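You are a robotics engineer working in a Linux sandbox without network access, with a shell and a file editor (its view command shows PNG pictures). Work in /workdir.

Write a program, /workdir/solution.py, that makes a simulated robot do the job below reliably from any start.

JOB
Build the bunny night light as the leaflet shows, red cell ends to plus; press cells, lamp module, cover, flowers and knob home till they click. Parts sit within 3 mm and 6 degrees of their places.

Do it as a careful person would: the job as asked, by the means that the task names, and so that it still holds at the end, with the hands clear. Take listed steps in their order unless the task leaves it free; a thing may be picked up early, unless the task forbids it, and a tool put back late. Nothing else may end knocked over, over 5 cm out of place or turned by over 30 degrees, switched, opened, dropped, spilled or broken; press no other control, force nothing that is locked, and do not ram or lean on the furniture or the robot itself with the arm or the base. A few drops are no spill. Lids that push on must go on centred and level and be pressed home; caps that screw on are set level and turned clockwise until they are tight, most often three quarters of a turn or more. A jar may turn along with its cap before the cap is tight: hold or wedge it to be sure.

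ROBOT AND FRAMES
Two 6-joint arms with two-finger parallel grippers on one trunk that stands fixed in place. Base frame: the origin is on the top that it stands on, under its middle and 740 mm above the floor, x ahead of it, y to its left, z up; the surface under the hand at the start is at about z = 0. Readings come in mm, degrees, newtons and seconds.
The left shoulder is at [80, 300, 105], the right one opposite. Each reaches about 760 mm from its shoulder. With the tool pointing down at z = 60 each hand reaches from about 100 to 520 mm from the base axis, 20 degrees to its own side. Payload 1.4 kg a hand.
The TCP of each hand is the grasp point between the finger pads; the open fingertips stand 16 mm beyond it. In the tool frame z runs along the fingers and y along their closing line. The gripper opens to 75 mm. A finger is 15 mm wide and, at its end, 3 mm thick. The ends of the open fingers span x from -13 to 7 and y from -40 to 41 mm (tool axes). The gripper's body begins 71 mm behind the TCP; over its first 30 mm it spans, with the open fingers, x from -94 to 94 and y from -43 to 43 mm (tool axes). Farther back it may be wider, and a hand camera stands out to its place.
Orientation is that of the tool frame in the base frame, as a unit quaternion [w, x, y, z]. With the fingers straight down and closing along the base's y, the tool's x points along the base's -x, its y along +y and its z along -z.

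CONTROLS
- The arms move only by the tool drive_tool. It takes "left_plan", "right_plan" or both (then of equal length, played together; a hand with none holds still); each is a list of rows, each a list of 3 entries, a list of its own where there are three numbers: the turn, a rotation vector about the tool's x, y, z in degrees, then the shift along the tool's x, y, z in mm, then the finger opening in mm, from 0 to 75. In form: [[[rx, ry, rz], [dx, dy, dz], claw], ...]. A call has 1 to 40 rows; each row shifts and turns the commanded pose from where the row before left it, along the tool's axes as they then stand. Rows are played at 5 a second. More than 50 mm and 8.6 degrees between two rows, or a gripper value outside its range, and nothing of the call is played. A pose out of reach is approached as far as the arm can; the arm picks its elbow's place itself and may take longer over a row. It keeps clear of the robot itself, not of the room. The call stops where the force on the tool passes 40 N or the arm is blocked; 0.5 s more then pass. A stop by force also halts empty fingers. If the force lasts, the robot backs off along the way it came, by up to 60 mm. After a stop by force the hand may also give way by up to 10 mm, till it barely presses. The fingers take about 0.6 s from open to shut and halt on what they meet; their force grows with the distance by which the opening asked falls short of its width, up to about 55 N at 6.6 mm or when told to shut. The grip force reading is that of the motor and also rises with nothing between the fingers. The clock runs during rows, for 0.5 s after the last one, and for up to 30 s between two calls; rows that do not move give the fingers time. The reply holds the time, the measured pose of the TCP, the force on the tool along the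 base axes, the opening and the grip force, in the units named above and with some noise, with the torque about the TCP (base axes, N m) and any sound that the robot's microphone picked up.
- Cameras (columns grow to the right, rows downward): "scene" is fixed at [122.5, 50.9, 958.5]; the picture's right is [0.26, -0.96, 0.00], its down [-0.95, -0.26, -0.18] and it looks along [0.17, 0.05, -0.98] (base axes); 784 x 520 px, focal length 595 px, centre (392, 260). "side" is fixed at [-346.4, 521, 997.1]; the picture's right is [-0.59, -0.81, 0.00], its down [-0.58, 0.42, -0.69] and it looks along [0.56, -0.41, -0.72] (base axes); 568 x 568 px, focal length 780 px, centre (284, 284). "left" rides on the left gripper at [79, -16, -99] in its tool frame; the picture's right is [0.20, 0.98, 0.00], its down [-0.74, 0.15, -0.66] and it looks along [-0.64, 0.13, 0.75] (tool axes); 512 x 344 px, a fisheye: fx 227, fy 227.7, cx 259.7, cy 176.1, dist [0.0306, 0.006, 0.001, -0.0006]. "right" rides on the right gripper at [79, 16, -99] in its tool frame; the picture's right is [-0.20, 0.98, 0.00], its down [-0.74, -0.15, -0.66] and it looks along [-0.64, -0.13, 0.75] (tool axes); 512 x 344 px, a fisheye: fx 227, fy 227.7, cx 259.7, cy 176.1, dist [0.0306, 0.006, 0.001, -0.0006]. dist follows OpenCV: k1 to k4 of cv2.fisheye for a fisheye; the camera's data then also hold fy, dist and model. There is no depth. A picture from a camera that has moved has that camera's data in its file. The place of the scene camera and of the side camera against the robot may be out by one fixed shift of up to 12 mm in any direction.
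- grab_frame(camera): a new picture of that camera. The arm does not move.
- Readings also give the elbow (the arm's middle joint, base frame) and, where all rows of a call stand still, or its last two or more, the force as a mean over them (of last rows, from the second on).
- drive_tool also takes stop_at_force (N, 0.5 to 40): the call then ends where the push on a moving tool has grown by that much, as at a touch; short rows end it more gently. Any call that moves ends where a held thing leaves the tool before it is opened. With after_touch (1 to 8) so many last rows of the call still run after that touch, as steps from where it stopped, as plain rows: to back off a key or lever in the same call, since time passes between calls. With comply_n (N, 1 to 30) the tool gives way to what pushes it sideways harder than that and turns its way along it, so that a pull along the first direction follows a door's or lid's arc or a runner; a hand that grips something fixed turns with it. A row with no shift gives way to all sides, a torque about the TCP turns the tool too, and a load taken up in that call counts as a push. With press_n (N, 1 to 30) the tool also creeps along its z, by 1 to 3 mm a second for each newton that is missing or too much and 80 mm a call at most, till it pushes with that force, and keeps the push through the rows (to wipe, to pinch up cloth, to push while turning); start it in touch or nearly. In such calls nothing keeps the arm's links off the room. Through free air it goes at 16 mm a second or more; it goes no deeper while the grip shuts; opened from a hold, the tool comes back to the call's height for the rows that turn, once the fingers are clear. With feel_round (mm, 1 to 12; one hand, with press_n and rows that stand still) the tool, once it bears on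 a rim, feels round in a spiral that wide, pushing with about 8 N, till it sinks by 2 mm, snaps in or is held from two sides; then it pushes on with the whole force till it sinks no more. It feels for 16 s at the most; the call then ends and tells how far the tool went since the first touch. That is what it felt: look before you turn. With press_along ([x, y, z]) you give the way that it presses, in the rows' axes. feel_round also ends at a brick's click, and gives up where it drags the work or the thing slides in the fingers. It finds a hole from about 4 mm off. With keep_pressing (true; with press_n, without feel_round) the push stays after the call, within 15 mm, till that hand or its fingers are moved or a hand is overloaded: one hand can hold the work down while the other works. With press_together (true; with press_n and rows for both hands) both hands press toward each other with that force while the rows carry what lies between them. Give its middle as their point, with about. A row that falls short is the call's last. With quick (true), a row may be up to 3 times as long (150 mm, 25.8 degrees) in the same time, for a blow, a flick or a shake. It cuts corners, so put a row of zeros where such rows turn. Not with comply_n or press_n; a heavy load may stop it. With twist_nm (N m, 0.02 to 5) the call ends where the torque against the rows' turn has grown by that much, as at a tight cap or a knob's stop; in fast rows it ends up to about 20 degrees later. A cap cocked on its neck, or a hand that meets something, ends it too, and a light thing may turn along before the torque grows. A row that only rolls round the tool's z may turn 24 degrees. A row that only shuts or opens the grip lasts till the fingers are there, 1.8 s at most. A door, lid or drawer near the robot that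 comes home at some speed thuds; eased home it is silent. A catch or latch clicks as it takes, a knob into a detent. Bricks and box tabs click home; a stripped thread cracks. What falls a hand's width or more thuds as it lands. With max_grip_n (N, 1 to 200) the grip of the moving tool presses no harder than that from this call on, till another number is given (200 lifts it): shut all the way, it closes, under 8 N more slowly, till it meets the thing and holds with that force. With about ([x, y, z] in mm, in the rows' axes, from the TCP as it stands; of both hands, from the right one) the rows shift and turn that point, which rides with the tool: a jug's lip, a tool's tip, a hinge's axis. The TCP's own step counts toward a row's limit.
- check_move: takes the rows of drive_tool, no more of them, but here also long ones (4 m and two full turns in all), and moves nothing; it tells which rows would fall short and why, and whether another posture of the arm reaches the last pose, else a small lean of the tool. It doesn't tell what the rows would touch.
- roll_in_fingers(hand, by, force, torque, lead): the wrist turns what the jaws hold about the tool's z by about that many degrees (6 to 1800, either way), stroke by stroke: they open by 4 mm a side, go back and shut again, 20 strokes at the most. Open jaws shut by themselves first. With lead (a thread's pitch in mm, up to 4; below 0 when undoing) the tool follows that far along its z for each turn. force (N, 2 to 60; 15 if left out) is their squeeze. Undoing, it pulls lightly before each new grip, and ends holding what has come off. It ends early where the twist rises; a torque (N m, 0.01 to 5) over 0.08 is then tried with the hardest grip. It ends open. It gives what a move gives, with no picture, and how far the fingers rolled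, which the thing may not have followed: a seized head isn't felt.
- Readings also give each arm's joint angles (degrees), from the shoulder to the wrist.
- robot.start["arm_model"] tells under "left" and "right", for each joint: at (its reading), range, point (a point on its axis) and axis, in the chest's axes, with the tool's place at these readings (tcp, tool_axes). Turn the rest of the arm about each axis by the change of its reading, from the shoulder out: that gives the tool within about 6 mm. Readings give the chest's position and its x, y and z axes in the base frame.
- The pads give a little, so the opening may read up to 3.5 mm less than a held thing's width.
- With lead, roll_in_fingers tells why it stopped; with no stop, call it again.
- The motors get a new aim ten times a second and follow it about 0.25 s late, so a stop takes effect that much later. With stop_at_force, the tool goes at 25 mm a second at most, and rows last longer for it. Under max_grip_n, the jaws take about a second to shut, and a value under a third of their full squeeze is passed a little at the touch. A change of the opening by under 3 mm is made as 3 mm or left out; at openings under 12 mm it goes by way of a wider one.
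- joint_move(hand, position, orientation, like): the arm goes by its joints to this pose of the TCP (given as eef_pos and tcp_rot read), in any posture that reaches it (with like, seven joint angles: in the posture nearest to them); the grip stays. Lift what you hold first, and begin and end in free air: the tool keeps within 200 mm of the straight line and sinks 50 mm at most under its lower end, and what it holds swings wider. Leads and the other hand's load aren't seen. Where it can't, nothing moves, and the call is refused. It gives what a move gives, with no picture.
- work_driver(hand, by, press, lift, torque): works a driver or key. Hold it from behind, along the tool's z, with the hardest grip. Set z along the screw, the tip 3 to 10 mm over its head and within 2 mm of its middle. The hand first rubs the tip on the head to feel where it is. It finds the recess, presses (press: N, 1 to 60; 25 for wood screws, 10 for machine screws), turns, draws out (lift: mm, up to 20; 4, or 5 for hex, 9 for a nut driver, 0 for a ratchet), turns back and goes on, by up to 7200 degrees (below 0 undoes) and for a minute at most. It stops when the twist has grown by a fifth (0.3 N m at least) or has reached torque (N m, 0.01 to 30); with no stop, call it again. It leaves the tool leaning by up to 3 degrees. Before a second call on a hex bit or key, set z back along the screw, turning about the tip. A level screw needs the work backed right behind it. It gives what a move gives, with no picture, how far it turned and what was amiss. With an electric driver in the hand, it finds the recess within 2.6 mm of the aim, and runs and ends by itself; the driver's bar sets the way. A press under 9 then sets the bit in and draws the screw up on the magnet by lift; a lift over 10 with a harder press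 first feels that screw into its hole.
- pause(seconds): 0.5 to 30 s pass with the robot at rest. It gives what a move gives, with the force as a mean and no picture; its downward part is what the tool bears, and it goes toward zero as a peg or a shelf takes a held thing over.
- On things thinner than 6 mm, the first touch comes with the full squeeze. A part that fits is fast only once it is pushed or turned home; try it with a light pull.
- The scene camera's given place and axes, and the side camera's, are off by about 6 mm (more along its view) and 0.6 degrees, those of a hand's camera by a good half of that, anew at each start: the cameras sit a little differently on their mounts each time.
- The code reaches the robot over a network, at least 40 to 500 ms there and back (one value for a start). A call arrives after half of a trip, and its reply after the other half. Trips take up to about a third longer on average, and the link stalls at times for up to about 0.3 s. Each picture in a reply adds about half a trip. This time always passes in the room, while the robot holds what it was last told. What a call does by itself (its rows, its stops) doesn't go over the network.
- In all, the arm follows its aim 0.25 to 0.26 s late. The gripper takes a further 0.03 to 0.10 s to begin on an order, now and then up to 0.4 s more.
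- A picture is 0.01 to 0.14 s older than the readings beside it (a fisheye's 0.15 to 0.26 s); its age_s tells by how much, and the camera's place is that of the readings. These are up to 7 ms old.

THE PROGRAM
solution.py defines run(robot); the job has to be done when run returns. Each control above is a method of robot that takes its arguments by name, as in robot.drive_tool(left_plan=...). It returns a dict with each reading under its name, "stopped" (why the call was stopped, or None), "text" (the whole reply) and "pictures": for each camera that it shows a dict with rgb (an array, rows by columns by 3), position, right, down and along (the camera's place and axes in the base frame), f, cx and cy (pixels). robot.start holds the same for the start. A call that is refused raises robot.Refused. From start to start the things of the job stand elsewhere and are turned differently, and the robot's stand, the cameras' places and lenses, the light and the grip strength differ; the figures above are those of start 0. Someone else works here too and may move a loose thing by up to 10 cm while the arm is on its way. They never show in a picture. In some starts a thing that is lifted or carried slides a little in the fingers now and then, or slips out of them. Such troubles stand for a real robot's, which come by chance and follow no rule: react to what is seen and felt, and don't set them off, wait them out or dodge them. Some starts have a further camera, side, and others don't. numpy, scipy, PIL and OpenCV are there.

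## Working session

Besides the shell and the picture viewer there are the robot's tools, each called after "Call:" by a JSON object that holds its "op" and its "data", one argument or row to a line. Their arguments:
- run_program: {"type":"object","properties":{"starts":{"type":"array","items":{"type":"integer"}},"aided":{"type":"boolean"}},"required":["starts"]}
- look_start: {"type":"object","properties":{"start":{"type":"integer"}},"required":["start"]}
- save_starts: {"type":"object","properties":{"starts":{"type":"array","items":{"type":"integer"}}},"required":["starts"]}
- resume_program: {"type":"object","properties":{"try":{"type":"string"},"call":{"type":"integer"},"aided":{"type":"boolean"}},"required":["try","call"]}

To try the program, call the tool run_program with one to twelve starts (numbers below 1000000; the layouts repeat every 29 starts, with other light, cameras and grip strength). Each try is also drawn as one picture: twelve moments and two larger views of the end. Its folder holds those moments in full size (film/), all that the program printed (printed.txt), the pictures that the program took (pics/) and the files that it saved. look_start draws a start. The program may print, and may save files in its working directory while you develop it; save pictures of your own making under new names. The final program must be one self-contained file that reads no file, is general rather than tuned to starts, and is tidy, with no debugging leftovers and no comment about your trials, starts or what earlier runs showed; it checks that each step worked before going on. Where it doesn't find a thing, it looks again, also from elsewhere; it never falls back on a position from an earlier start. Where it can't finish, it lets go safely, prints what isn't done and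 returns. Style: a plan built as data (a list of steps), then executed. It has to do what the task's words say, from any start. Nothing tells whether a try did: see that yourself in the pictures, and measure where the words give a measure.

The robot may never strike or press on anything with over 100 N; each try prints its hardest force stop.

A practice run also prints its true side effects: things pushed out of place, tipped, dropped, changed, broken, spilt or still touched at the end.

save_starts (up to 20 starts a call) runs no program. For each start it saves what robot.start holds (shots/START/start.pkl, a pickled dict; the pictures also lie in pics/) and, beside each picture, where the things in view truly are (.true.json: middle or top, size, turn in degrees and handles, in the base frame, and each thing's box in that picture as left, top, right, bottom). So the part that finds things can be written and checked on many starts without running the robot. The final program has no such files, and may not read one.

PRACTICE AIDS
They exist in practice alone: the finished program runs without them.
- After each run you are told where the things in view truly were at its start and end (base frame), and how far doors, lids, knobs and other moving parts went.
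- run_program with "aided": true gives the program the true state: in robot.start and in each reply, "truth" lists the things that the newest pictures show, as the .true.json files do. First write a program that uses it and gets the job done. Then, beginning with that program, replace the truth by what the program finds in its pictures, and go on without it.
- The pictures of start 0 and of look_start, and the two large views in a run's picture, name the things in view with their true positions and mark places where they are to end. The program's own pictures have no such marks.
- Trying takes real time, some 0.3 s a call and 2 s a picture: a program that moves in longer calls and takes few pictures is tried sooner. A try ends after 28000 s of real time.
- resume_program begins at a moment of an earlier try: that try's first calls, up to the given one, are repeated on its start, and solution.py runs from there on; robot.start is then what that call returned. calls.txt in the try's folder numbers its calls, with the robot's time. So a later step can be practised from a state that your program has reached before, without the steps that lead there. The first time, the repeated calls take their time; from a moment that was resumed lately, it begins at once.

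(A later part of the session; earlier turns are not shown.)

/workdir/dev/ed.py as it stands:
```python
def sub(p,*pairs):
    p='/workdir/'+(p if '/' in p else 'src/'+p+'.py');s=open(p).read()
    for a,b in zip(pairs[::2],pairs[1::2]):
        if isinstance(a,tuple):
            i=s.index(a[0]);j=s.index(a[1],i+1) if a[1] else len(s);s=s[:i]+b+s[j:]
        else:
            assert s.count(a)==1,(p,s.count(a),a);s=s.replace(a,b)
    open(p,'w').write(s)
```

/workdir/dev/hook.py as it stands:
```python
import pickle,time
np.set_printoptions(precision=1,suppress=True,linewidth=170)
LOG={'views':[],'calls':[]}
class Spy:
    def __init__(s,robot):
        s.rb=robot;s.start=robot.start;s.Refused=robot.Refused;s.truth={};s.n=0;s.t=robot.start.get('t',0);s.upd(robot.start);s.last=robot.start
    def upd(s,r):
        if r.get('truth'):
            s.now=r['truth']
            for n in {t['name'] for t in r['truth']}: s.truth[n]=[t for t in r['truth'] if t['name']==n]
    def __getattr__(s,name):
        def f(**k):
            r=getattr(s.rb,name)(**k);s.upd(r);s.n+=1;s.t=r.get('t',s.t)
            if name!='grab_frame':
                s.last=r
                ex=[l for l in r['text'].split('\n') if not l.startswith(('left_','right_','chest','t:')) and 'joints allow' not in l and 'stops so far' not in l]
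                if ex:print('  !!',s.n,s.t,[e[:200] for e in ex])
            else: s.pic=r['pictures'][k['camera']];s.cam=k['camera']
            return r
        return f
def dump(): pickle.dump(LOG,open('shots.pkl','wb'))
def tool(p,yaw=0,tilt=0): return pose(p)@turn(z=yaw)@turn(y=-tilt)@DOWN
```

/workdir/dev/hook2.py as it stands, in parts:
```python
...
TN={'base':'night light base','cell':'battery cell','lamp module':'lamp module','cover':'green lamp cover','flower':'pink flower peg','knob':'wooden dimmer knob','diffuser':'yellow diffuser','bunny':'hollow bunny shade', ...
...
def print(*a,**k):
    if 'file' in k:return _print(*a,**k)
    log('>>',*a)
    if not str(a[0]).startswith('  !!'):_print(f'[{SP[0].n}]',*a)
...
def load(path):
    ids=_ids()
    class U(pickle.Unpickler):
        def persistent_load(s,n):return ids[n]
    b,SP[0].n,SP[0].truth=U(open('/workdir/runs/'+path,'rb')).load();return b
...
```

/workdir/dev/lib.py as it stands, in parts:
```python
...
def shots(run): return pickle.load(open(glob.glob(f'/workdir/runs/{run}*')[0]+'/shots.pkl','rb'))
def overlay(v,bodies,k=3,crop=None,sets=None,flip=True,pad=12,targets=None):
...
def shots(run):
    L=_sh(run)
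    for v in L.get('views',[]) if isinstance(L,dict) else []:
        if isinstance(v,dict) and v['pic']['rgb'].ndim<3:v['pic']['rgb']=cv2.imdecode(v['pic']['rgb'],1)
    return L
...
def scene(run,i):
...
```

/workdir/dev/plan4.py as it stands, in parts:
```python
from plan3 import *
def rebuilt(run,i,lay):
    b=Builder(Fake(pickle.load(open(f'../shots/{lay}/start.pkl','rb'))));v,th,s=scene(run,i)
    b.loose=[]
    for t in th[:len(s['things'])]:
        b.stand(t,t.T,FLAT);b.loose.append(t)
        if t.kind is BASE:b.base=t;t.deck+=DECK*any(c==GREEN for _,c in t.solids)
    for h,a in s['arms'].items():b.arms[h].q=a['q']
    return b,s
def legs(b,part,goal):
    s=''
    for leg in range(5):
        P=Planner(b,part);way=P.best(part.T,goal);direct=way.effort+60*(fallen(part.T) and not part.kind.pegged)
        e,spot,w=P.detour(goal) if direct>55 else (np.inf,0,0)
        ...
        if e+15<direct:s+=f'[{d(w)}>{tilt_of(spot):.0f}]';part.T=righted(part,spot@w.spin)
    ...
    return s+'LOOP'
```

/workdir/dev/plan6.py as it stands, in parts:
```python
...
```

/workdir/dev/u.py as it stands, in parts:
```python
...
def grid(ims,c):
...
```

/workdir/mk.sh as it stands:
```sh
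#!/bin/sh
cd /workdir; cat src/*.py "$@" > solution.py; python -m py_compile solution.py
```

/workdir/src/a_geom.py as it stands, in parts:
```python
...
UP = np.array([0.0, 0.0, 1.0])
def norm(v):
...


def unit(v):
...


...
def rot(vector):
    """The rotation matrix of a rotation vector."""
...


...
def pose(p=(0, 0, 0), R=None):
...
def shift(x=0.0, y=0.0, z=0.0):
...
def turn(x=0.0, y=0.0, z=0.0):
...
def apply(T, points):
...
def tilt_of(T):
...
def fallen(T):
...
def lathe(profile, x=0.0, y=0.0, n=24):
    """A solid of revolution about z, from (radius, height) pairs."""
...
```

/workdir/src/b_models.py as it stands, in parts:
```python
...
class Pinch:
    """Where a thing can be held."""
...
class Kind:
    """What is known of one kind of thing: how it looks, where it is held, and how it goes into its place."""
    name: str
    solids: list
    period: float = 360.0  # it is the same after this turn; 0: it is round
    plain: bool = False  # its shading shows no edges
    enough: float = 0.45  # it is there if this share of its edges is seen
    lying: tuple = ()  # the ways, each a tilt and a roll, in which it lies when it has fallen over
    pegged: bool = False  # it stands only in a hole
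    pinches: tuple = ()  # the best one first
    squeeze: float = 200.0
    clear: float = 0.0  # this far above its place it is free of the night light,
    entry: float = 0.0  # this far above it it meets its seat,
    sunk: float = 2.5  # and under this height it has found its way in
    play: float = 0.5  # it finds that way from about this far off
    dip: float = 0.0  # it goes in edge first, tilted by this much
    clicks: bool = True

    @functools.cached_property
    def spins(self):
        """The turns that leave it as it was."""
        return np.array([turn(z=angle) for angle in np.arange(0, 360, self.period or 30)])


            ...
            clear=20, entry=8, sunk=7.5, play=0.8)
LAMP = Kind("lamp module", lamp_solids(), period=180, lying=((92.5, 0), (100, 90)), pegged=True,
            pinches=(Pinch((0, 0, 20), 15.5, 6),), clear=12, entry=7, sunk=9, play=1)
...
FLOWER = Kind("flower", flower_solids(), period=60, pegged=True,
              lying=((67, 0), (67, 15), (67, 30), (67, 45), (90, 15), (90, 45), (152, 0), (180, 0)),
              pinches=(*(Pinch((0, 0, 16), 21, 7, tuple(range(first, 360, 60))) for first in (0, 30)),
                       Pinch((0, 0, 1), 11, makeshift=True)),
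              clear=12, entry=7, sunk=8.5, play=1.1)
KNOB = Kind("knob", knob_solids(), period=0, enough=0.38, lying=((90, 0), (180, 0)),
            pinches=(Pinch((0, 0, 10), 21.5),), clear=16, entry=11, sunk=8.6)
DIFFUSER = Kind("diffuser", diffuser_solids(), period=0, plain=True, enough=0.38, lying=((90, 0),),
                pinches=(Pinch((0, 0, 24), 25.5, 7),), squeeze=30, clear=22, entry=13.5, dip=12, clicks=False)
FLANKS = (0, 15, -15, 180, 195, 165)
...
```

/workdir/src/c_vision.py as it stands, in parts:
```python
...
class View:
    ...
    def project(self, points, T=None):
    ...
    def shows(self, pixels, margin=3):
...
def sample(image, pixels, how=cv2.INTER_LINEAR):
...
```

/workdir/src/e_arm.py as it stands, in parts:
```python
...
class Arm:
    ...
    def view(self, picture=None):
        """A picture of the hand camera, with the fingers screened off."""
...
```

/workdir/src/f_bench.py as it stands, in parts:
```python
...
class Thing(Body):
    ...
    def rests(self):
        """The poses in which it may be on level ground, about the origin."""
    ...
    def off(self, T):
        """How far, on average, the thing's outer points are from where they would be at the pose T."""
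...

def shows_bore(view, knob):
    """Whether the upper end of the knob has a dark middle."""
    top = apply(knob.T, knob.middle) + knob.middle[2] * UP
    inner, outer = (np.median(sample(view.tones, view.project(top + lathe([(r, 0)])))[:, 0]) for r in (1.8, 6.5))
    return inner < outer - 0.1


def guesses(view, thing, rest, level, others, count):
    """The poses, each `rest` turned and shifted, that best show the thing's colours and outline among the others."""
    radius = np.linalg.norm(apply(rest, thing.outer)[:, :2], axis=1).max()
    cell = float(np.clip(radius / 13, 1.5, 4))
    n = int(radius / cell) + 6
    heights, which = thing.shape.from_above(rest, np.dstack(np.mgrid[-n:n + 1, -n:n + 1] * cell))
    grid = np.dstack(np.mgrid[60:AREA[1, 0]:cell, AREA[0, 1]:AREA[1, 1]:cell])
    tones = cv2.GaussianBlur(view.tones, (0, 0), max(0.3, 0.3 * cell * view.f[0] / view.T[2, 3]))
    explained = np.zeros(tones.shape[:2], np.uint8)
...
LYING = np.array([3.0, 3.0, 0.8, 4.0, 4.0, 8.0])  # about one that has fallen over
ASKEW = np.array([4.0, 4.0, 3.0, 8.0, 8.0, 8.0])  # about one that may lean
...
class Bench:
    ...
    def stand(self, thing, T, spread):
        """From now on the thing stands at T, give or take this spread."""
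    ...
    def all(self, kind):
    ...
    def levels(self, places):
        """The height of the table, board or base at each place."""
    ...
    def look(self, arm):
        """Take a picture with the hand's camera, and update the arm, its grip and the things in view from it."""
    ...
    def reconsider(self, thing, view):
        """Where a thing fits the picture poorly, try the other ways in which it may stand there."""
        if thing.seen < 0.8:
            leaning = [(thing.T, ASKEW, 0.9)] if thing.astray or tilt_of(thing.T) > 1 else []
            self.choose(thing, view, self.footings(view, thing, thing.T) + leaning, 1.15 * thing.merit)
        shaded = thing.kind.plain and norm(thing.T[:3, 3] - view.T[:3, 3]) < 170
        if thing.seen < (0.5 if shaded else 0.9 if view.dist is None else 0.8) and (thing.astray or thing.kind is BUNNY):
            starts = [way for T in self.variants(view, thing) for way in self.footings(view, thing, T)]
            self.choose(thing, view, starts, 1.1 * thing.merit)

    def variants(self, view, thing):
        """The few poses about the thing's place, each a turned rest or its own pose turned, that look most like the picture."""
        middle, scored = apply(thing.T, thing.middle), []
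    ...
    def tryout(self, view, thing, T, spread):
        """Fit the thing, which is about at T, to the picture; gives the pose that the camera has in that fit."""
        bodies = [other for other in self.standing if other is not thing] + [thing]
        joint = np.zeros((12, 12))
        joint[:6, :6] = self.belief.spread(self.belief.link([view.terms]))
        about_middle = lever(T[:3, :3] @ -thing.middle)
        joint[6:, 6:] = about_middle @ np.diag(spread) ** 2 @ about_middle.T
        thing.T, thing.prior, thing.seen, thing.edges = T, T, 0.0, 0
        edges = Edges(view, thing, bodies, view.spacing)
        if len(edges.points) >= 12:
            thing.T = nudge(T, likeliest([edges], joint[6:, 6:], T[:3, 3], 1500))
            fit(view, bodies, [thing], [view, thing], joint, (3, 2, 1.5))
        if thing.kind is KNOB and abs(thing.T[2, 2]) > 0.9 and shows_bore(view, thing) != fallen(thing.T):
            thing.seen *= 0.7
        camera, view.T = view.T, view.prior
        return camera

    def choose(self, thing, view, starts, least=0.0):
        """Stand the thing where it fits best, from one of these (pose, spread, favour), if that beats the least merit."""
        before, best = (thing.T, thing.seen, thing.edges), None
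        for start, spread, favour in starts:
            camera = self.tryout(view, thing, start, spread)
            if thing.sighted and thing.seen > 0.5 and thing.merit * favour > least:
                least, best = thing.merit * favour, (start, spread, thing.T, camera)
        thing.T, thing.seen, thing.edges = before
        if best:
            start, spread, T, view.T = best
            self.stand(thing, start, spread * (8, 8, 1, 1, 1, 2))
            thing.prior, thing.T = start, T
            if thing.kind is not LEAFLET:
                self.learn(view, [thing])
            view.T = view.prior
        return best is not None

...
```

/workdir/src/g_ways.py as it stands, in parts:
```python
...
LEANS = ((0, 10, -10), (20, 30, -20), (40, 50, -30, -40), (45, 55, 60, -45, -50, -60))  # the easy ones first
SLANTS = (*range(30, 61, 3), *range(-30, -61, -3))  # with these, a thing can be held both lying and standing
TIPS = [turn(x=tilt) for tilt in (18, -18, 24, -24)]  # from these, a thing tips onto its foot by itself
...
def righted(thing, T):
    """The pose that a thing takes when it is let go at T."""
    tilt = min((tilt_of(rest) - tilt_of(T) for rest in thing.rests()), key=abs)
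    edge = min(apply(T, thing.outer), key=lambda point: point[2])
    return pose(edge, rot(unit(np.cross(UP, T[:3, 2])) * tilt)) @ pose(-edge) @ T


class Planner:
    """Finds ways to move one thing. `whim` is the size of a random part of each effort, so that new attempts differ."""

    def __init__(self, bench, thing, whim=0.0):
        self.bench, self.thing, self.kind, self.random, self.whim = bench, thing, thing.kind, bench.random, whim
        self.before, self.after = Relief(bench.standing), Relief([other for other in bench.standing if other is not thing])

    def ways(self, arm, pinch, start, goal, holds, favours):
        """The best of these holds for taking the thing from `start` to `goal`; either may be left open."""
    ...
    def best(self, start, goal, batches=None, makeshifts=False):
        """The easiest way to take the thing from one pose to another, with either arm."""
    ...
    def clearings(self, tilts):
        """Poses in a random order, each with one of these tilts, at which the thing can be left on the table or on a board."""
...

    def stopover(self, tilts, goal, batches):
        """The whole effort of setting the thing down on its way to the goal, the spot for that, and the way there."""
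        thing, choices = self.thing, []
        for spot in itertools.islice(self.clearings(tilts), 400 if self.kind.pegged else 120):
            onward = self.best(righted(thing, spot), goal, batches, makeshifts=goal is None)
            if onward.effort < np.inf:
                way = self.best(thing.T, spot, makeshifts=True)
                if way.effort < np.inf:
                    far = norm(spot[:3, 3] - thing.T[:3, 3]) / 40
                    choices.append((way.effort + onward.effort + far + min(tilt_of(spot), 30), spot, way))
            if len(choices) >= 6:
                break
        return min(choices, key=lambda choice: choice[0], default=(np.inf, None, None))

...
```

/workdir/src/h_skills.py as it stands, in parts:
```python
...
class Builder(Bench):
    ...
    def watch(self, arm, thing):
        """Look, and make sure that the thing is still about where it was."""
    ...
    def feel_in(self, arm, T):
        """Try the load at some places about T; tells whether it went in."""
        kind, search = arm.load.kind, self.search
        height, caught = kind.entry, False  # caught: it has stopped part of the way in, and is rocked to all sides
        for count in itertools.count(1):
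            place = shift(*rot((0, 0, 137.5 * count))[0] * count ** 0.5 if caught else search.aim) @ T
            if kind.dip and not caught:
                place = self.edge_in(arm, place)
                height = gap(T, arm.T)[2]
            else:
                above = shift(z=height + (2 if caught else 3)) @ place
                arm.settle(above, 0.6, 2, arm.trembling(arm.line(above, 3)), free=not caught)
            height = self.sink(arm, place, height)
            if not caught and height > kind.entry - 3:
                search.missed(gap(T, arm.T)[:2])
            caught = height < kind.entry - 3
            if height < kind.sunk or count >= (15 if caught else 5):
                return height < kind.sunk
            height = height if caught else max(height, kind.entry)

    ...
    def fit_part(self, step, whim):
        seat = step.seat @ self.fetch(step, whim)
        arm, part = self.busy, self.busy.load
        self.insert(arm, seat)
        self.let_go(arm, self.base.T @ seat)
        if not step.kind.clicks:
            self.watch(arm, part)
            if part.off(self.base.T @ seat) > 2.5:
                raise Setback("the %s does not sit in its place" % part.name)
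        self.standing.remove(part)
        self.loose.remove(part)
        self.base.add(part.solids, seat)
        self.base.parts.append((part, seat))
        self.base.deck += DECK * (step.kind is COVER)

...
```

```bash
cd /workdir/dev && ./q <<'E'
from ed import *
sub('b_models',
 '''    pegged: bool = False  # it stands only in a hole
''','''    topples: tuple = ()  # the same for ways in which it can be let go, to topple onto a handier side
    pegged: bool = False  # it stands only in a hole
    rim: float = 0.0  # where its ends look alike: the radius of the rim round the hollow in its foot
''',
 'lying=((92.5, 0), (100, 90)), pegged=True,','lying=((92.5, 0), (100, 90)), topples=((95, 42), (95, -42)), pegged=True,',
 '(152, 0), (180, 0)),','(152, 0), (180, 0)), topples=((105, 0),),',
 'Pinch((0, 0, 16), 21, 7, tuple(range(first, 360, 60)))','Pinch((0, 0, 16), 21, 7, tuple(range(first, 360, 60)), (0, 2.5, 5))',
 'enough=0.38, lying=((90, 0), (180, 0)),','enough=0.38, lying=((90, 0), (180, 0)), topples=((110, 0),), rim=6.5,',
 '''enough=0.38, lying=((90, 0),),
                pinches=(Pinch((0, 0, 24), 25.5, 7),), squeeze''','''enough=0.38,
                lying=((90, 0), (180, 0)), topples=((110, 0), (125, 0)), rim=11.7,
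                pinches=(Pinch((0, 0, 24), 25.5, 7, rises=(0, 2.5, 5)),), squeeze''')
sub('f_bench',
 ('def shows_bore','def guesses'),'''def end_for_end(thing, T):
    return T @ pose(thing.middle) @ turn(x=180) @ pose(-thing.middle)


def wrong_way_round(view, thing):
    """Whether a thing whose ends look alike turns the other one to the camera: only its foot has a dark middle."""
    facing = thing.T[:3, 2] @ unit(view.T[:3, 3] - apply(thing.T, thing.middle))
    end = thing.T @ shift(z=2 * thing.middle[2] * (facing > 0))
    rings = [view.project(apply(end, lathe([(radius, 0)]))) for radius in (1.8, thing.kind.rim)]
    middle, rim = (np.median(sample(view.tones, pixels)[:, 0]) for pixels in rings)
    shown = abs(facing) > 0.45 and view.shows(rings[1]).all() and sample(view.screened, rings[0] / 4).max() < 0.5
    return shown and (middle < rim - 0.25 if facing > 0 else middle > rim - 0.1)


''',
 '''        if thing.kind is KNOB and abs(thing.T[2, 2]) > 0.9 and shows_bore(view, thing) != fallen(thing.T):
            thing.seen *= 0.7
''','',
 '''        for start, spread, favour in starts:
            camera = self.tryout(view, thing, start, spread)
''','''        for start, spread, favour in starts:
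            if thing.kind.rim and start[:3, 2] @ before[0][:3, 2] < -0.7:
                start = end_for_end(thing, start)
            camera = self.tryout(view, thing, start, spread)
            points, sight = apply(thing.T, thing.outer), thing.T[:3, 3] - view.T[:3, 3]
            afloat = (points[:, 2] - self.levels(points)).min()
            if spread is ASKEW and afloat > 1.5:
                start, spread = pose(-afloat * sight / sight[2]) @ thing.T, LYING
                camera = self.tryout(view, thing, start, spread)
''',
 '''            self.choose(thing, view, starts, 1.1 * thing.merit)
''','''            self.choose(thing, view, starts, 1.1 * thing.merit)
        if thing.astray and thing.kind.rim and thing.sighted and view.dist is not None and wrong_way_round(view, thing):
            self.stand(thing, end_for_end(thing, thing.T), LYING)
''')
sub('g_ways',
 ('    tilt = min((tilt_of(rest)','class Planner'),'''    ups = np.vstack([(rest @ thing.kind.spins)[:, 2, :3] for rest in thing.rests()]) @ T[:3, :3].T
    up = ups[ups[:, 2].argmax()]
    edge = min(apply(T, thing.outer), key=lambda point: point[2])
    return pose(edge, rot(unit(np.cross(up, UP)) * np.degrees(np.arccos(min(up[2], 1))))) @ pose(-edge) @ T


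''',
 ('    def stopover',None),'''    def stopover(self, tilts, drop, goal, batches):
        """The whole effort of setting the thing down on its way to the goal, the spot for that, and the way there."""
        thing, choices = self.thing, []
        for spot in itertools.islice(self.clearings(tilts), 400 if self.kind.pegged else 120):
            onward = self.best(righted(thing, spot), goal, batches, makeshifts=goal is None)
            if onward.effort < np.inf:
                spot = shift(z=drop) @ spot
                way = self.best(thing.T, spot, makeshifts=True)
                if way.effort < np.inf:
                    far = norm(spot[:3, 3] - thing.T[:3, 3]) / 40
                    choices.append((way.effort + onward.effort + far + min(tilt_of(spot), 30), spot, way))
            if len(choices) >= 6:
                break
        return min(choices, key=lambda choice: choice[0], default=(np.inf, None, None))

    def detour(self, goal):
        """A stopover on the thing's foot; or else, for a fallen thing, one where it lies more handily."""
        T, options = self.thing.T, []
        if not self.kind.pegged and tilt_of(T) < 135:
            options.append((TIPS if fallen(T) else [np.eye(4)], 0, goal, LEANS[:2]))
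        if fallen(T):
            same = max(self.thing.rests(), key=lambda rest: ((rest @ self.kind.spins)[:, 2, :3] @ T[2, :3]).max())
            sides = [[same] * (tilt_of(same) < 135), [turn(x=tilt) @ turn(z=roll) for tilt, roll in self.kind.topples]]
            options += [(tilts, drop, goal if self.kind.pegged else None, [SLANTS]) for drop in (0, 8) for tilts in sides if tilts]
            options.append(([same], 0, None, [SLANTS]))
        if self.best(T, None, makeshifts=True).effort < np.inf:
            for option in options:
                choice = self.stopover(*option)
                if choice[0] < np.inf:
                    return choice
        return np.inf, None, None
''')
sub('h_skills',
 '''            if height < kind.sunk or count >= (15 if caught else 5):
                return height < kind.sunk
''','''            if height < kind.sunk or (count >= 8 and height < kind.entry - 7):
                return True
            if count >= (15 if caught else 5):
                return False
''',
 '''        if not step.kind.clicks:
            self.watch(arm, part)
            if part.off(self.base.T @ seat) > 2.5:
''','''        if not step.kind.clicks:
            self.look(arm)
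            if not part.sighted or part.off(self.base.T @ seat) > 2.5:
                self.watch(arm, part)
            if part.off(self.base.T @ seat) > 2.5:
''')
E
cd /workdir && ./mk.sh dev/hook.py dev/hook2.py; cat dev/plan3.py dev/det1.py | head -60; grep -n "def sample" -A8 src/c_vision.py; grep -n "def screened" -B1 -A12 src/c_vision.py
```

```text
from plan0 import *
def why(P,arm,T,op):
    f=P.before.above(apply(T,finger_points(op)),1.5).min()-1;p=P.before.above(apply(T,arm.palm),12).min()-3
    q=arm.exact(T);m=arm.chain.margin(q);m2=arm.chain.margin(arm.exact(shift(z=20)@T,np.nan_to_num(q)))
    j=arm.chain.frames(np.nan_to_num(q))[1];c=P.before.above(np.linspace(j[2:-1],j[3:],6),35).min()
    c=min(c,np.linalg.norm(apply(T,arm.palm)-np.linspace(j[1:2],j[2:3],10),axis=-1).min()-2)
    jj=np.minimum(q-arm.chain.range[:,0],arm.chain.range[:,1]-q)
    return (('f' if f<=0 else '')+('p' if p<=0 else '')+('N' if m<-170 else ''.join(str(k+1) for k in range(6) if jj[k]<=4))+('u' if m>4 and m2<=-4 else '')+('c' if c<=50 and m>-170 else '')) or 'OK'
from lay import *
K={'fittingsboard':TRAY,'coverboard':MAT,'leaflet':LEAFLET,'base':BASE,'cover':COVER,'cell':CELL,'module':LAMP,'peg':FLOWER,'diffuser':DIFFUSER,'knob':KNOB,'shade':BUNNY}
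CEN={'bunny':(-9.85,-.35,38.5),'leaflet':(0,20,133)}
class Fake:
    def __init__(s,st,pics=None):s.start=st;s.pics=pics or st['pictures']
    def grab_frame(s,camera):return dict(pictures=s.pics,text='')
def bench(n,cls=None):
    cls=cls or Bench
    try:L=pickle.load(open(f'../runs/012_start{n}/shots.pkl','rb'));b=cls(Fake(L['start'],L['pics']));[setattr(b.arms[h],'q',q) for h,q in L['q'].items()]
    except (IndexError,FileNotFoundError):b=cls(Fake(pickle.load(open(f'../shots/{n}/start.pkl','rb'))))
    return b
if __name__=='__main__':
  ims=[]
  for n in map(int,sys.argv[1:]) if sys.argv[1:] else range(29):
    t=truth(n);b=bench(n);t0=time.time();v=b.overview('scene');s=f'{n:2d}';found=[]
    for k,kind in K.items():
        for x in t[k]:
            th=Thing(kind);found.append((k,th,b.find(th,v),th.seen))
    off=np.array(t['fittingsboard'][0]['centre'][:2])-found[0][1].T[:2,3];Rz=wrap(t['fittingsboard'][0]['yaw']-yaw_of(found[0][1].T),180)
    for k,th,ok,seen in found:
        if not ok:s+=f' {k[:4]}:NONE';continue
        c=apply(th.T,CEN.get(th.name,th.middle*(0,0,1)))[:2]+off;x=min(t[k],key=lambda x:norm(c-x['centre'][:2]));e=norm(c-x['centre'][:2]);y=wrap(yaw_of(th.T)-x['yaw'],th.kind.period) if th.kind.period else 0
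        if e>7 or abs(y)>5 or abs(tilt_of(th.T)-x['tilt'])>3 or seen<.6:s+=f" {k[:4]}:e{e:.0f} y{y:.0f} t{tilt_of(th.T):.0f}/{x['tilt']} s{seen:.2f}"+(f'@{c}' if e>20 else '')
    print(s,f'({time.time()-t0:.0f}s)',flush=True);ims.append(overlay(v,b.standing,2,crop=(0,0,784,520)))
  sv(cv2.resize(grid(ims[:4],2),None,fx=.6,fy=.6,interpolation=cv2.INTER_AREA),f'/workdir/dev/v{sys.argv[1]}.png')
116:def sample(image, pixels, how=cv2.INTER_LINEAR):
117-    flat = np.asarray(pixels, np.float32).reshape(-1, 2)
118-    padded = np.zeros((-(-len(flat) // 1024) * 1024 or 1024, 2), np.float32)
119-    padded[:len(flat)] = flat
120-    values = cv2.remap(image, padded.reshape(-1, 1024, 2), None, how, borderMode=cv2.BORDER_REPLICATE)
121-    return values.reshape(len(padded), -1)[:len(flat)].reshape(*pixels.shape[:-1], -1)
122-
123-
124-def tone(rgb):
75-    @functools.cached_property
76:    def screened(self):
77-        """An image of a quarter of the size: 1 where something stands in the way."""
78-        pixels = np.dstack(np.meshgrid(*(np.arange(0, n, 4) for n in self.size)))
79-        return np.float32(self.cast([], pixels.reshape(-1, 2))[1] >= 0).reshape(pixels.shape[:2])
80-
81-    def cast(self, bodies, pixels):
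82-        """For each pixel: the depth, the body (-1: none) and its shaded colour (NaN: unknown)."""
83-        rays = self.rays(pixels)
84-        depth, owner, colour = np.full(len(rays), np.inf), np.full(len(rays), -1), np.full((len(rays), 3), np.nan)
85-        for k, body in enumerate(list(bodies) + [Body(shape, self.T @ T) for shape, T in self.screens]):
86-            R = body.T[:3, :3]
87-            d, which, normal = body.shape.cast(apply(inv(body.T), self.T[:3, 3]), rays @ R)
88-            hit = d < depth
```

```bash
cd /workdir/dev && grep -n "knob\|diffuser" ../runs/027_start110/log.txt | grep -v "look#" | cut -c1-140 | head -30; grep -o "scene#[0-9]*\|side#[0-9]*" ../runs/027_start110/log.txt | tr '\n' ' '; echo; grep -o "scene#[0-9]*\|side#[0-9]*" ../runs/027_start105/log.txt | tr '\n' ' '; (python ast1.py 027_start110 diffuser:56,57,58,62,63,65 knob:46,47,48,49,50 & python plan6.py 1 6; wait) 2>&1 | cut -c1-900
```

```text
13:  3    7.5   find diffuser [ 337.3 -244.6   26.5] y-3 t0 TRUE [ 342 -247   27] y-98 t0 seen 0.94
14:  3    7.5   find knob [ 366.4 -183.7   17.5] y-0 t0 TRUE [ 370 -186   18] y-100 t0 seen 0.83
22: 14   47.8   scene#3 fitt98 mat98 base96 cove99 cell98 cell92 flow93 flow93 flow95 diff98 knob91 bunn89
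43: 46  194.9   scene#12 fitt100 mat87 base95 cell98 cell92 flow97 flow93 flow96 diff96 knob87 bunn92 lamp88
64: 82  301.6   scene#20 fitt100 mat99 base92 cell98 cell92 flow95 flow95 diff96 knob85 bunn91 lamp88
70: 92  354.4   scene#23 fitt100 mat99 base91 cell98 cell92 flow96 flow95 diff94 knob87 bunn0 lamp88
102:139  512.8   scene#34 fitt100 mat99 base90 cell98 cell94 flow96 diff92 knob89 lamp92 bunn88
138:201  735.5 PICK right effort 4 tool [ 0. -0. -1.] knob [ 369.5 -186.1   17.6] y-0 t0 TRUE [ 369 -186   18] y-100 t0
143:209  756.6 >> knob: DROPPED knob
145:213  764.3   find knob [ 428.4 -100.6    8.2] y155 t178 TRUE [ 429 -101    9] y-144 t180 seen 0.98
147:216  803.1 >> knob: neither arm can bring the knob to its place
149:220  835.4 >> knob: neither arm can bring the knob to its place
151:224  868.5 >> knob: neither arm can bring the knob to its place
153:228  900.1 >> knob: neither arm can bring the knob to its place
155:232  931.9 >> knob: neither arm can bring the knob to its place
156:232  931.9 >> GAVE UP knob
157:233  938.1 PICK right effort 0 tool [-0. -0. -1.] diffuser [ 341.  -247.4   26.5] y-5 t0 TRUE [ 341 -247   27] y-98 t0
162:240  956.5 >> diffuser: DROPPED diffuser
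163:244  965.6   scene#57 fitt100 mat99 base86 cell98 cell95 flow98 lamp96 bunn58 knob98
164:244  965.6   find diffuser [373.7 -40.4  58.8] y-141 t91 TRUE [374 -41  59] y-140 t91 seen 0.96
165:244  965.6 PICK right effort 40 tool [ 0.2 -0.3 -0.9] diffuser [373.7 -40.4  58.8] y-141 t91 TRUE [374 -41  59] y-140 t91
167:247  983.5   find diffuser [373.4 -40.6  61. ] y-140 t86 TRUE [374 -41  59] y-140 t91 seen 0.97
174:260 1012.0 PICK right effort 1 tool [ 0.  0. -1.] diffuser [ 216.1 -106.7   17.5] y-165 t0 TRUE [ 219 -109   18] y-152 t180
176:262 1017.6   find diffuser [ 217.5 -108.9   21.8] y-161 t1 TRUE [ 219 -109   18] y-152 t180 seen 0.98
242:414 1422.5   find diffuser [325.2   9.3  67.9] y79 t2 TRUE [327   6  63] y88 t177 seen 0.92
243:414 1422.5 >> diffuser: the diffuser does not sit in its place
244:416 1425.9 PICK right effort 3 tool [ 0. -0. -1.] diffuser [325.2   9.3  67.9] y79 t2 TRUE [327   6  63] y88 t177
257:441 1485.0 DONE diffuser [325.7   7.3  63.6] y83 t0 TRUE [326   6  63] y85 t179 | base [325.7   7.3  29.1] y-97 t0 TRUE [326   6  29] y-
264:453 1527.3   scene#83 fitt100 mat98 base85 cell98 cell94 flow98 lamp92 knob98
374:661 2096.9   scene#100 fitt100 mat96 base79 cell98 cell95 flow96 lamp93 knob96
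scene#0 scene#3 scene#12 scene#20 scene#23 scene#34 scene#49 scene#57 scene#83 scene#100 side#101 scene#105 side#106 
scene#0 scene#4 scene#13 scene#21 scene#24 scene#29 scene#36 scene#43 scene#47 scene#56 scene#65 Traceback (most recent call last):
  File "/workdir/dev/ast1.py", line 16, in <module>
    n,ids=a.split(':');print(n,' | '.join(test(run,int(i),n).replace(', ',',') for i in ids.split(',')),flush=True)
                               ~~~~~~~~~~^^^^^^^^^^^^^^^^^^^^^^^^^^^^^^^^^^^^^^^^^^^^^^^^^^^^^^^^^^^^^^
  File "/workdir/dev/ast1.py", line 16, in <genexpr>
    n,ids=a.split(':');print(n,' | '.join(test(run,int(i),n).replace(', ',',') for i in ids.split(',')),flush=True)
                                          ~~~~^^^^^^^^^^^^^^
  File "/workdir/dev/ast1.py", line 6, in test
    tip=s['arms'][s['cam']]['T'][:3,3];p=min(b.all(KN[name]),key=lambda t:norm(t.T[:3,3]-tip));p.astray=astray
                                         ~~~^^^^^^^^^^^^^^^^^^^^^^^^^^^^^^^^^^^^^^^^^^^^^^^^^^
ValueError: min() iterable argument is empty
lamp module 92:[27>92]51 100:[36>95]57 100:[4>100]53 92:[18>92]59 100:[38>95]51 92:[5>92]54 154s
first flower 152:[43p2>105]64 67:46 67:46 67:51 152:FAIL[353 106  21][-0.16  0.44] 67:96 119s
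knob 180:[49>110][38>18]0 90:[41>18]4 90:[5>90][43>24]4 180:[50>110][42>18]4 180:[50>110][40>18]17 90:[37>24]4 144s
```

```bash
cd /workdir/dev && (python ast1.py 027_start110 diffuser:57,58,62,63,64 knob:49,50,51,52 & python ast1.py 027_start105 diffuser:56,57,58,59 knob:47,48,49; wait) 2>&1 | cut -c1-700
```

```text
diffuser 56s:[-1,-1,0] t89/90 s0>97 3s | 57r:[0,-2,0] t91/90 s98>98 0s | 58r:[-1,-1,0] t91/90 s88>88 0s | 59r:[-2,-1,0] t90/90 s91>91 0s
diffuser 57s:[0,1,0] t91/91 s0>96 4s | 58r:[0,0,0] t90/91 s80>80 0s | 62r:[0,1,-1] t178/180 s77>84 1s | 63r:[-2,0,4] t179/180 s98>98 1s | 64r:[-2,0,4] t179/180 s81>81 1s
knob 47s:[-1,-1,-1] t0/0 s0>88 3s | 48r:[-1,-1,0] t0/0 s88>88 0s | 49r:[-1,-1,-1] t0/0 s84>84 0s
knob 49s:[1,0,0] t1/180 s0>91 3s | 50r:[0,0,-1] t179/180 s95>95 0s | 51r:[0,0,-1] t179/180 s100>100 1s | 52r:[-1,0,-1] t179/180 s95>95 0s
```

```bash
cd /workdir/dev && grep -n "def scene" -A16 *.py | head -40; ./q <<'E'
from ast1 import *
import glob,os
res={}
for d in sorted(glob.glob('../runs/02[1-7]*')):
    run=os.path.basename(d)
    try:L=pickle.load(open(d+'/shots.pkl','rb'))
    except Exception: continue
    for i,s in enumerate(L['views']):
        if s['cam'] not in s['arms'] or s['arms'][s['cam']]['load']:continue
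        tip=s['arms'][s['cam']]['T'][:3,3]
        for k,t in enumerate(s['things']):
            if t[0] in('knob','diffuser') and norm(t[1][:2,3]-tip[:2])<100 and t[2]>.5 and t[3]>15:
                x=[x for x in s['truth'] or [] if x['name']==TN[t[0]]]
                if not x:continue
                v,th,_=scene(run,i);p=th[k];a=wrong_way_round(v,p);t0=tilt_of(p.T);p.T=end_for_end(p,p.T);b=wrong_way_round(v,p)
                res.setdefault((t[0],int(round(t0/90)),int(round(x[0]['tilt']/90)),bool(a),bool(b)),[]).append(f'{run[1:3]}_{run[9:]}:{i}')
for k,v in sorted(res.items()):print(k,len(v),v[:6])
E
```

```text
lib.py:123:def scene(run,i):
lib.py-124-    s=shots(run)['views'][i];v=View(s['pic']);v.T=v.prior=s['T'];th=[]
lib.py-125-    for n,T,seen,edges,sol in s['things']:
lib.py-126-        t=Thing(KN[n]);t.T=t.prior=T
lib.py-127-        if sol:t.solids=[];t.add(sol,np.eye(4))
lib.py-128-        th.append(t)
lib.py-129-    a=s['arms'].get(s['cam'])
lib.py-130-    if a:
lib.py-131-        v.screens=[(Shape([(p,None) for p,_ in finger_solids(a['width'])+[(box((-70,6),(-65,65),(-45,-100)),0)]]),inv(a['mount']))]
lib.py-132-        if a['load']:t=Thing(KN[a['load']]);t.T=t.prior=a['T']@a['grip'];th.append(t)
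lib.py-133-    return v,th,s
('diffuser', 0, 0, False, False) 27 ['21_42:29', '21_42:30', '21_42:48', '21_50:13', '21_50:16', '21_50:45']
('diffuser', 0, 0, False, True) 78 ['21_42:10', '21_42:11', '21_42:12', '21_42:21', '21_42:22', '21_42:33']
('diffuser', 0, 0, True, False) 2 ['22_79:13', '24_79:16']
('diffuser', 0, 2, True, False) 7 ['27_110:62', '27_110:63', '27_110:64', '27_110:74', '27_110:75', '27_110:76']
('diffuser', 1, 1, False, False) 6 ['27_105:59', '27_105:60', '27_105:61', '27_110:58', '27_110:59', '27_110:60']
('diffuser', 1, 1, False, True) 3 ['22_79:21', '22_79:22', '22_79:23']
('diffuser', 1, 1, True, False) 2 ['27_105:57', '27_105:58']
('knob', 0, 0, False, False) 9 ['21_42:11', '21_42:12', '21_50:32', '24_45:12', '25_33:6', '27_105:20']
('knob', 0, 0, False, True) 86 ['21_42:6', '21_42:7', '21_42:21', '21_42:22', '21_42:25', '21_42:26']
('knob', 0, 2, True, False) 16 ['26_100:115', '26_100:116', '26_100:117', '26_100:126', '26_100:127', '26_100:136']
('knob', 2, 2, False, True) 9 ['27_110:50', '27_110:51', '27_110:52', '27_110:53', '27_110:54', '27_110:58']
```

```bash
cd /workdir/dev && cat sh.py; ./q <<'E'
from ast1 import *
ims=[]
for run,i in (('022_start79',13),('024_start79',16),('027_start105',57),('027_start105',58)):
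    v,th,s=scene(run,i);p=[t for t in th if t.name=='diffuser'][0]
    c=v.project(apply(p.T,p.middle)).astype(int);x0,y0=np.clip(c-50,0,(412,244))
    ims.append(overlay(v,[p],3,crop=(x0,y0,x0+100,y0+100)))
    print(p.T[:3,3],[t[2] for t in s['things'] if t[0]=='diffuser'])
sv(grid(ims,4),'/workdir/dev/v.png')
E
```

```text
from lib import *
# sh.py run i[:name] ...   whole picture, or a crop round the named thing
run=sys.argv[1];ims=[]
for a in sys.argv[2:]:
    i,_,n=a.partition(':');v,th,s=scene(run,int(i));raw=n.endswith('!');n=n.rstrip('!')
    if n:
        c=[t for t in s['truth'] or [] if n in t['name']] ;c=[(np.array(t['centre']),max(t['size'])) for t in c] or [(apply(t.T,t.middle),2*t.radius) for t in th if n in t.name]
        ref=s['arms'][s['cam']]['T'][:3,3] if s['cam'] in s['arms'] else np.zeros(3);p,r=min(c,key=lambda c:norm(c[0]-ref))
        u=v.project(p);w=max(r*.9*v.f[0]/norm(p-v.T[:3,3]),24);k=int(np.ceil(190/w));crop=tuple(int(max(x,0)) for x in(*(u-w),*(u+w)))
        im=overlay(v,[] if raw else th,k,crop=crop);f=380/max(im.shape);im=cv2.resize(im,None,fx=f,fy=f,interpolation=cv2.INTER_AREA)
    else:im=cv2.resize(overlay(v,[] if raw else th,4,crop=(0,0,*v.size)),None,fx=.3,fy=.3,interpolation=cv2.INTER_AREA)
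    cv2.putText(im,a,(3,14),0,.5,(255,0,0));ims.append(im)
sv(grid(ims,min(len(ims),4 if max(i.shape[1] for i in ims)<400 else 2)))
[389.25 -97.99   8.91] [np.float64(0.6268656716417911)]
[304.33 149.69  46.08] [np.float64(1.0)]
[309.75 -95.26  12.97] [np.float64(0.8837209302325582)]
[309.89 -95.24  12.87] [np.float64(0.7857142857142857)]
```

View /workdir/dev/v.png

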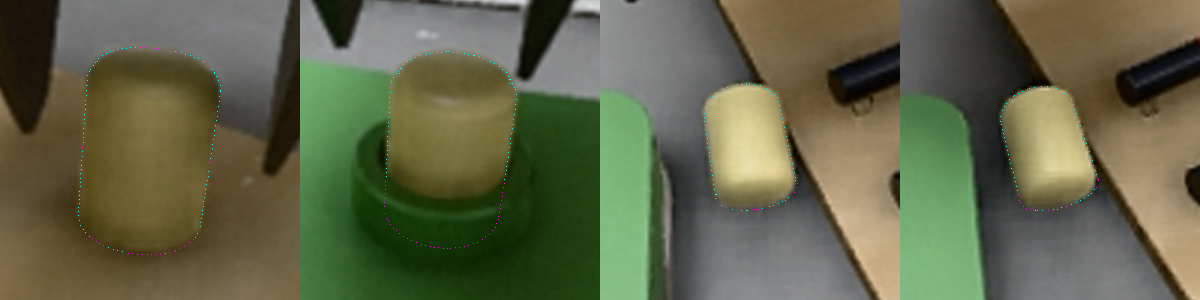

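```bash
cd /workdir/dev && ./q <<'E'
from ast1 import *
import glob,os
res={}
for d in sorted(glob.glob('../runs/02[1-7]*')):
    run=os.path.basename(d)
    try:L=pickle.load(open(d+'/shots.pkl','rb'))
    except Exception: continue
    for i,s in enumerate(L['views']):
        if s['cam'] not in s['arms'] or s['arms'][s['cam']]['load']:continue
        tip=s['arms'][s['cam']]['T'][:3,3]
        for k,t in enumerate(s['things']):
            if t[0] in('knob','diffuser') and norm(t[1][:2,3]-tip[:2])<100 and t[2]>.5 and t[3]>15:
                x=[x for x in s['truth'] or [] if x['name']==TN[t[0]]]
                if not x or 30<x[0]['tilt']<150:continue
                v,th,_=scene(run,i);p=th[k]
                facing = p.T[:3, 2] @ unit(v.T[:3, 3] - apply(p.T, p.middle))
                end = p.T @ shift(z=2 * p.middle[2] * (facing > 0))
                rings = [v.project(apply(end, lathe([(radius, 0)]))) for radius in (1.8, p.kind.rim)]
                if abs(facing)<.45:continue
                m,r=(sample(v.tones,px)[:,0] for px in rings)
                res.setdefault((t[0],x[0]['tilt']>90),[]).append((np.median(r)-np.median(m),np.percentile(r,25)-np.median(m)))
for k,v in sorted(res.items()):print(k,len(v),*[(np.percentile(c,[0,5,25,75,95,100])*100).round() for c in np.array(v).T])
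E
```

```text
('diffuser', False) 102 [-50. -37. -19.   1.  12.  38.] [-119.  -78.  -38.  -11.    2.   22.]
('diffuser', True) 7 [40. 40. 52. 71. 75. 77.] [ 6.  9. 23. 46. 47. 48.]
('knob', False) 92 [-6. -3. -1. -1.  0.  2.] [-185.  -36.   -5.   -2.   -1.    0.]
('knob', True) 25 [ 46.  50.  69.  91.  97. 101.] [42. 47. 60. 82. 89. 93.]
```

```bash
cd /workdir/dev && ./q <<'E'
from ed import *
sub('f_bench','middle < rim - 0.25 if facing > 0 else middle > rim - 0.1','middle < rim - 0.4 if facing > 0 else middle > rim - 0.2')
E
cd /workdir && ./mk.sh dev/hook.py dev/hook2.py
```

```text
(no output)
```

Call:
{"op": "run_program", "data": {
  "starts": [45,122,126,131],
  "aided": true
}}

```text
start 45: the program ran to its end; ended at 693 s after 238 calls; force stops 0; side effects: none; picture: runs/028_start45/film.png
truly, at the start (base frame, mm): night light base middle [291.0, 87.0, 29.0], turned -92.0 degrees; yellow diffuser middle [340.0, -168.0, 27.0], turned -89.0 degrees; hollow bunny shade middle [210.0, 252.0, 43.0], turned 122.0 degrees; battery cell middle [262.0, -67.0, 16.0], turned -91.0 degrees; battery cell middle [307.0, -67.0, 16.0], turned -91.0 degrees; lamp module middle [275.0, -162.0, 25.0], turned -91.0 degrees; green lamp cover middle [303.0, 418.0, 31.0], turned -83.0 degrees; wooden dimmer knob middle [358.0, -104.0, 18.0], turned -91.0 degrees; pink flower peg middle [415.0, -65.0, 16.0], turned -91.0 degrees; pink flower peg middle [414.0, -120.0, 16.0], turned -91.0 degrees; pink flower peg middle [413.0, -175.0, 16.0], turned -91.0 degrees; night light cover board middle [355.0, 312.0, 5.0], turned -91.0 degrees; night light fittings board middle [336.0, -123.0, 6.0], turned -91.0 degrees; night light leaflet middle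 [614.0, 79.0, 133.0], turned -85.0 degrees
truly, at the end (base frame, mm): night light base middle [292.0, 87.0, 29.0], turned -91.0 degrees; yellow diffuser middle [292.0, 86.0, 64.0], turned 88.0 degrees; hollow bunny shade middle [291.0, 97.0, 98.0], turned -90.0 degrees; battery cell middle [323.0, 86.0, 25.0], turned -92.0 degrees; battery cell middle [261.0, 88.0, 25.0], turned -92.0 degrees; lamp module middle [292.0, 87.0, 39.0], turned 88.0 degrees; green lamp cover middle [292.0, 87.0, 37.0], turned -91.0 degrees; wooden dimmer knob middle [256.0, 40.0, 56.0], turned -125.0 degrees; pink flower peg middle [257.0, 140.0, 53.0], turned -151.0 degrees; pink flower peg middle [248.0, 74.0, 53.0], turned -89.0 degrees; pink flower peg middle [249.0, 107.0, 53.0], turned -90.0 degrees; night light cover board middle [355.0, 312.0, 5.0], turned -91.0 degrees; night light fittings board middle [334.0, -124.0, 6.0], turned -91.0 degrees
[215] bunny: the bunny does not sit in its place
[238] The night light is built.

start 122: the program ran to its end; ended at 529 s after 208 calls; force stops 0; side effects: none; picture: runs/028_start122/film.png
truly, at the start (base frame, mm): night light base middle [302.0, 78.0, 29.0], turned -128.0 degrees; yellow diffuser middle [174.0, -158.0, 27.0], turned -126.0 degrees; hollow bunny shade middle [312.0, 249.0, 43.0], turned 160.0 degrees; battery cell middle [173.0, -30.0, 16.0], turned -128.0 degrees; battery cell middle [208.0, -58.0, 16.0], turned -128.0 degrees; lamp module middle [126.0, -114.0, 25.0], turned -128.0 degrees; green lamp cover middle [514.0, 185.0, 32.0], turned -131.0 degrees; wooden dimmer knob middle [228.0, -118.0, 18.0], turned -128.0 degrees; pink flower peg middle [296.0, -121.0,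 16.0], turned -128.0 degrees; pink flower peg middle [262.0, -164.0, 16.0], turned -128.0 degrees; pink flower peg middle [228.0, -207.0, 16.0], turned -128.0 degrees; night light cover board middle [477.0, 218.0, 5.0], turned -131.0 degrees; night light fittings board middle [198.0, -120.0, 6.0], turned -128.0 degrees; night light leaflet middle [533.0, -137.0, 133.0], turned -126.0 degrees
truly, at the end (base frame, mm): night light base middle [302.0, 78.0, 29.0], turned -128.0 degrees; yellow diffuser middle [302.0, 79.0, 64.0], turned 112.0 degrees; hollow bunny shade middle [307.0, 89.0, 98.0], turned -128.0 degrees; battery cell middle [327.0, 60.0, 25.0], turned -128.0 degrees; battery cell middle [277.0, 97.0, 25.0], turned -128.0 degrees; lamp module middle [302.0, 78.0, 39.0], turned -128.0 degrees; green lamp cover middle [302.0, 78.0, 37.0], turned -127.0 degrees; wooden dimmer knob middle [246.0, 61.0, 56.0], turned -135.0 degrees; pink flower peg middle [305.0, 142.0, 53.0], turned 112.0 degrees; pink flower peg middle [279.0, 120.0, 53.0], turned -128.0 degrees; pink flower peg middle [259.0, 93.0, 53.0], turned 52.0 degrees; night light fittings board middle [197.0, -120.0, 6.0], turned -128.0 degrees; night light cover board middle [477.0, 218.0, 5.0], turned -131.0 degrees
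[208] The night light is built.

start 126: the program ran to its end; ended at 624 s after 221 calls; force stops 0; side effects: none; picture: runs/028_start126/film.png
truly, at the start (base frame, mm): night light base middle [378.0, 32.0, 29.0], turned -27.0 degrees; yellow diffuser middle [351.0, -235.0, 27.0], turned -90.0 degrees; hollow bunny shade middle [307.0, 302.0, 47.0], turned 69.0 degrees; battery cell middle [275.0, -132.0, 16.0], turned -92.0 degrees; battery cell middle [320.0, -133.0, 16.0], turned -92.0 degrees; lamp module middle [286.0, -227.0, 25.0], turned -92.0 degrees; green lamp cover middle [423.0, 304.0, 32.0], turned 87.0 degrees; wooden dimmer knob middle [371.0, -170.0, 18.0], turned -92.0 degrees; pink flower peg middle [428.0, -132.0, 16.0], turned -92.0 degrees; pink flower peg middle [426.0, -187.0, 16.0], turned -92.0 degrees; pink flower peg middle [424.0, -242.0, 16.0], turned -92.0 degrees; night light cover board middle [358.0, 248.0, 5.0], turned -91.0 degrees; night light fittings board middle [348.0, -189.0, 6.0], turned -92.0 degrees; night light leaflet middle [639.0, 137.0, 133.0], turned -90.0 degrees
truly, at the end (base frame, mm): night light base middle [378.0, 32.0, 29.0], turned -27.0 degrees; yellow diffuser middle [377.0, 32.0, 64.0], turned -96.0 degrees; hollow bunny shade middle [368.0, 35.0, 98.0], turned -29.0 degrees; battery cell middle [364.0, 4.0, 25.0], turned -28.0 degrees; battery cell middle [392.0, 59.0, 25.0], turned -27.0 degrees; lamp module middle [378.0, 31.0, 39.0], turned 153.0 degrees; green lamp cover middle [378.0, 32.0, 37.0], turned -27.0 degrees; wooden dimmer knob middle [405.0, -21.0, 56.0], turned -179.0 degrees; pink flower peg middle [371.0, -13.0, 53.0], turned -27.0 degrees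; pink flower peg middle [341.0, 2.0, 53.0], turned 31.0 degrees; pink flower peg middle [315.0, 24.0, 53.0], turned 34.0 degrees; night light cover board middle [358.0, 248.0, 5.0], turned -91.0 degrees; night light fittings board middle [348.0, -190.0, 6.0], turned -92.0 degrees
[221] The night light is built.

start 131: the program ran to its end; ended at 630 s after 251 calls; force stops 0; side effects: none; picture: runs/028_start131/film.png
truly, at the start (base frame, mm): night light base middle [326.0, 57.0, 29.0], turned -88.0 degrees; yellow diffuser middle [388.0, -197.0, 27.0], turned -87.0 degrees; hollow bunny shade middle [281.0, 298.0, 47.0], turned 43.0 degrees; battery cell middle [306.0, -99.0, 16.0], turned -88.0 degrees; battery cell middle [350.0, -98.0, 16.0], turned -88.0 degrees; lamp module middle [323.0, -194.0, 25.0], turned -88.0 degrees; green lamp cover middle [444.0, 256.0, 32.0], turned -83.0 degrees; wooden dimmer knob middle [403.0, -131.0, 18.0], turned -88.0 degrees; pink flower peg middle [458.0, -90.0, 16.0], turned -88.0 degrees; pink flower peg middle [460.0, -145.0, 16.0], turned -88.0 degrees; pink flower peg middle [461.0, -200.0, 16.0], turned -88.0 degrees; night light cover board middle [367.0, 258.0, 5.0], turned -87.0 degrees; night light fittings board middle [382.0, -152.0, 6.0], turned -88.0 degrees; night light leaflet middle [649.0, -37.0, 133.0], turned -83.0 degrees
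truly, at the end (base frame, mm): night light base middle [326.0, 57.0, 29.0], turned -89.0 degrees; yellow diffuser middle [326.0, 56.0, 64.0], turned 31.0 degrees; hollow bunny shade middle [325.0, 67.0, 98.0], turned -89.0 degrees; battery cell middle [295.0, 56.0, 25.0], turned -89.0 degrees; battery cell middle [357.0, 58.0, 25.0], turned -89.0 degrees; lamp module middle [327.0, 56.0, 39.0], turned -87.0 degrees; green lamp cover middle [326.0, 57.0, 37.0], turned -88.0 degrees; wooden dimmer knob middle [293.0, 8.0, 56.0], turned -117.0 degrees; pink flower peg middle [284.0, 42.0, 53.0], turned 90.0 degrees; pink flower peg middle [288.0, 108.0, 53.0], turned -149.0 degrees; pink flower peg middle [282.0, 74.0, 53.0], turned -29.0 degrees; night light cover board middle [367.0, 258.0, 5.0], turned -87.0 degrees; night light fittings board middle [382.0, -152.0, 6.0], turned -89.0 degrees
[251] The night light is built.
```

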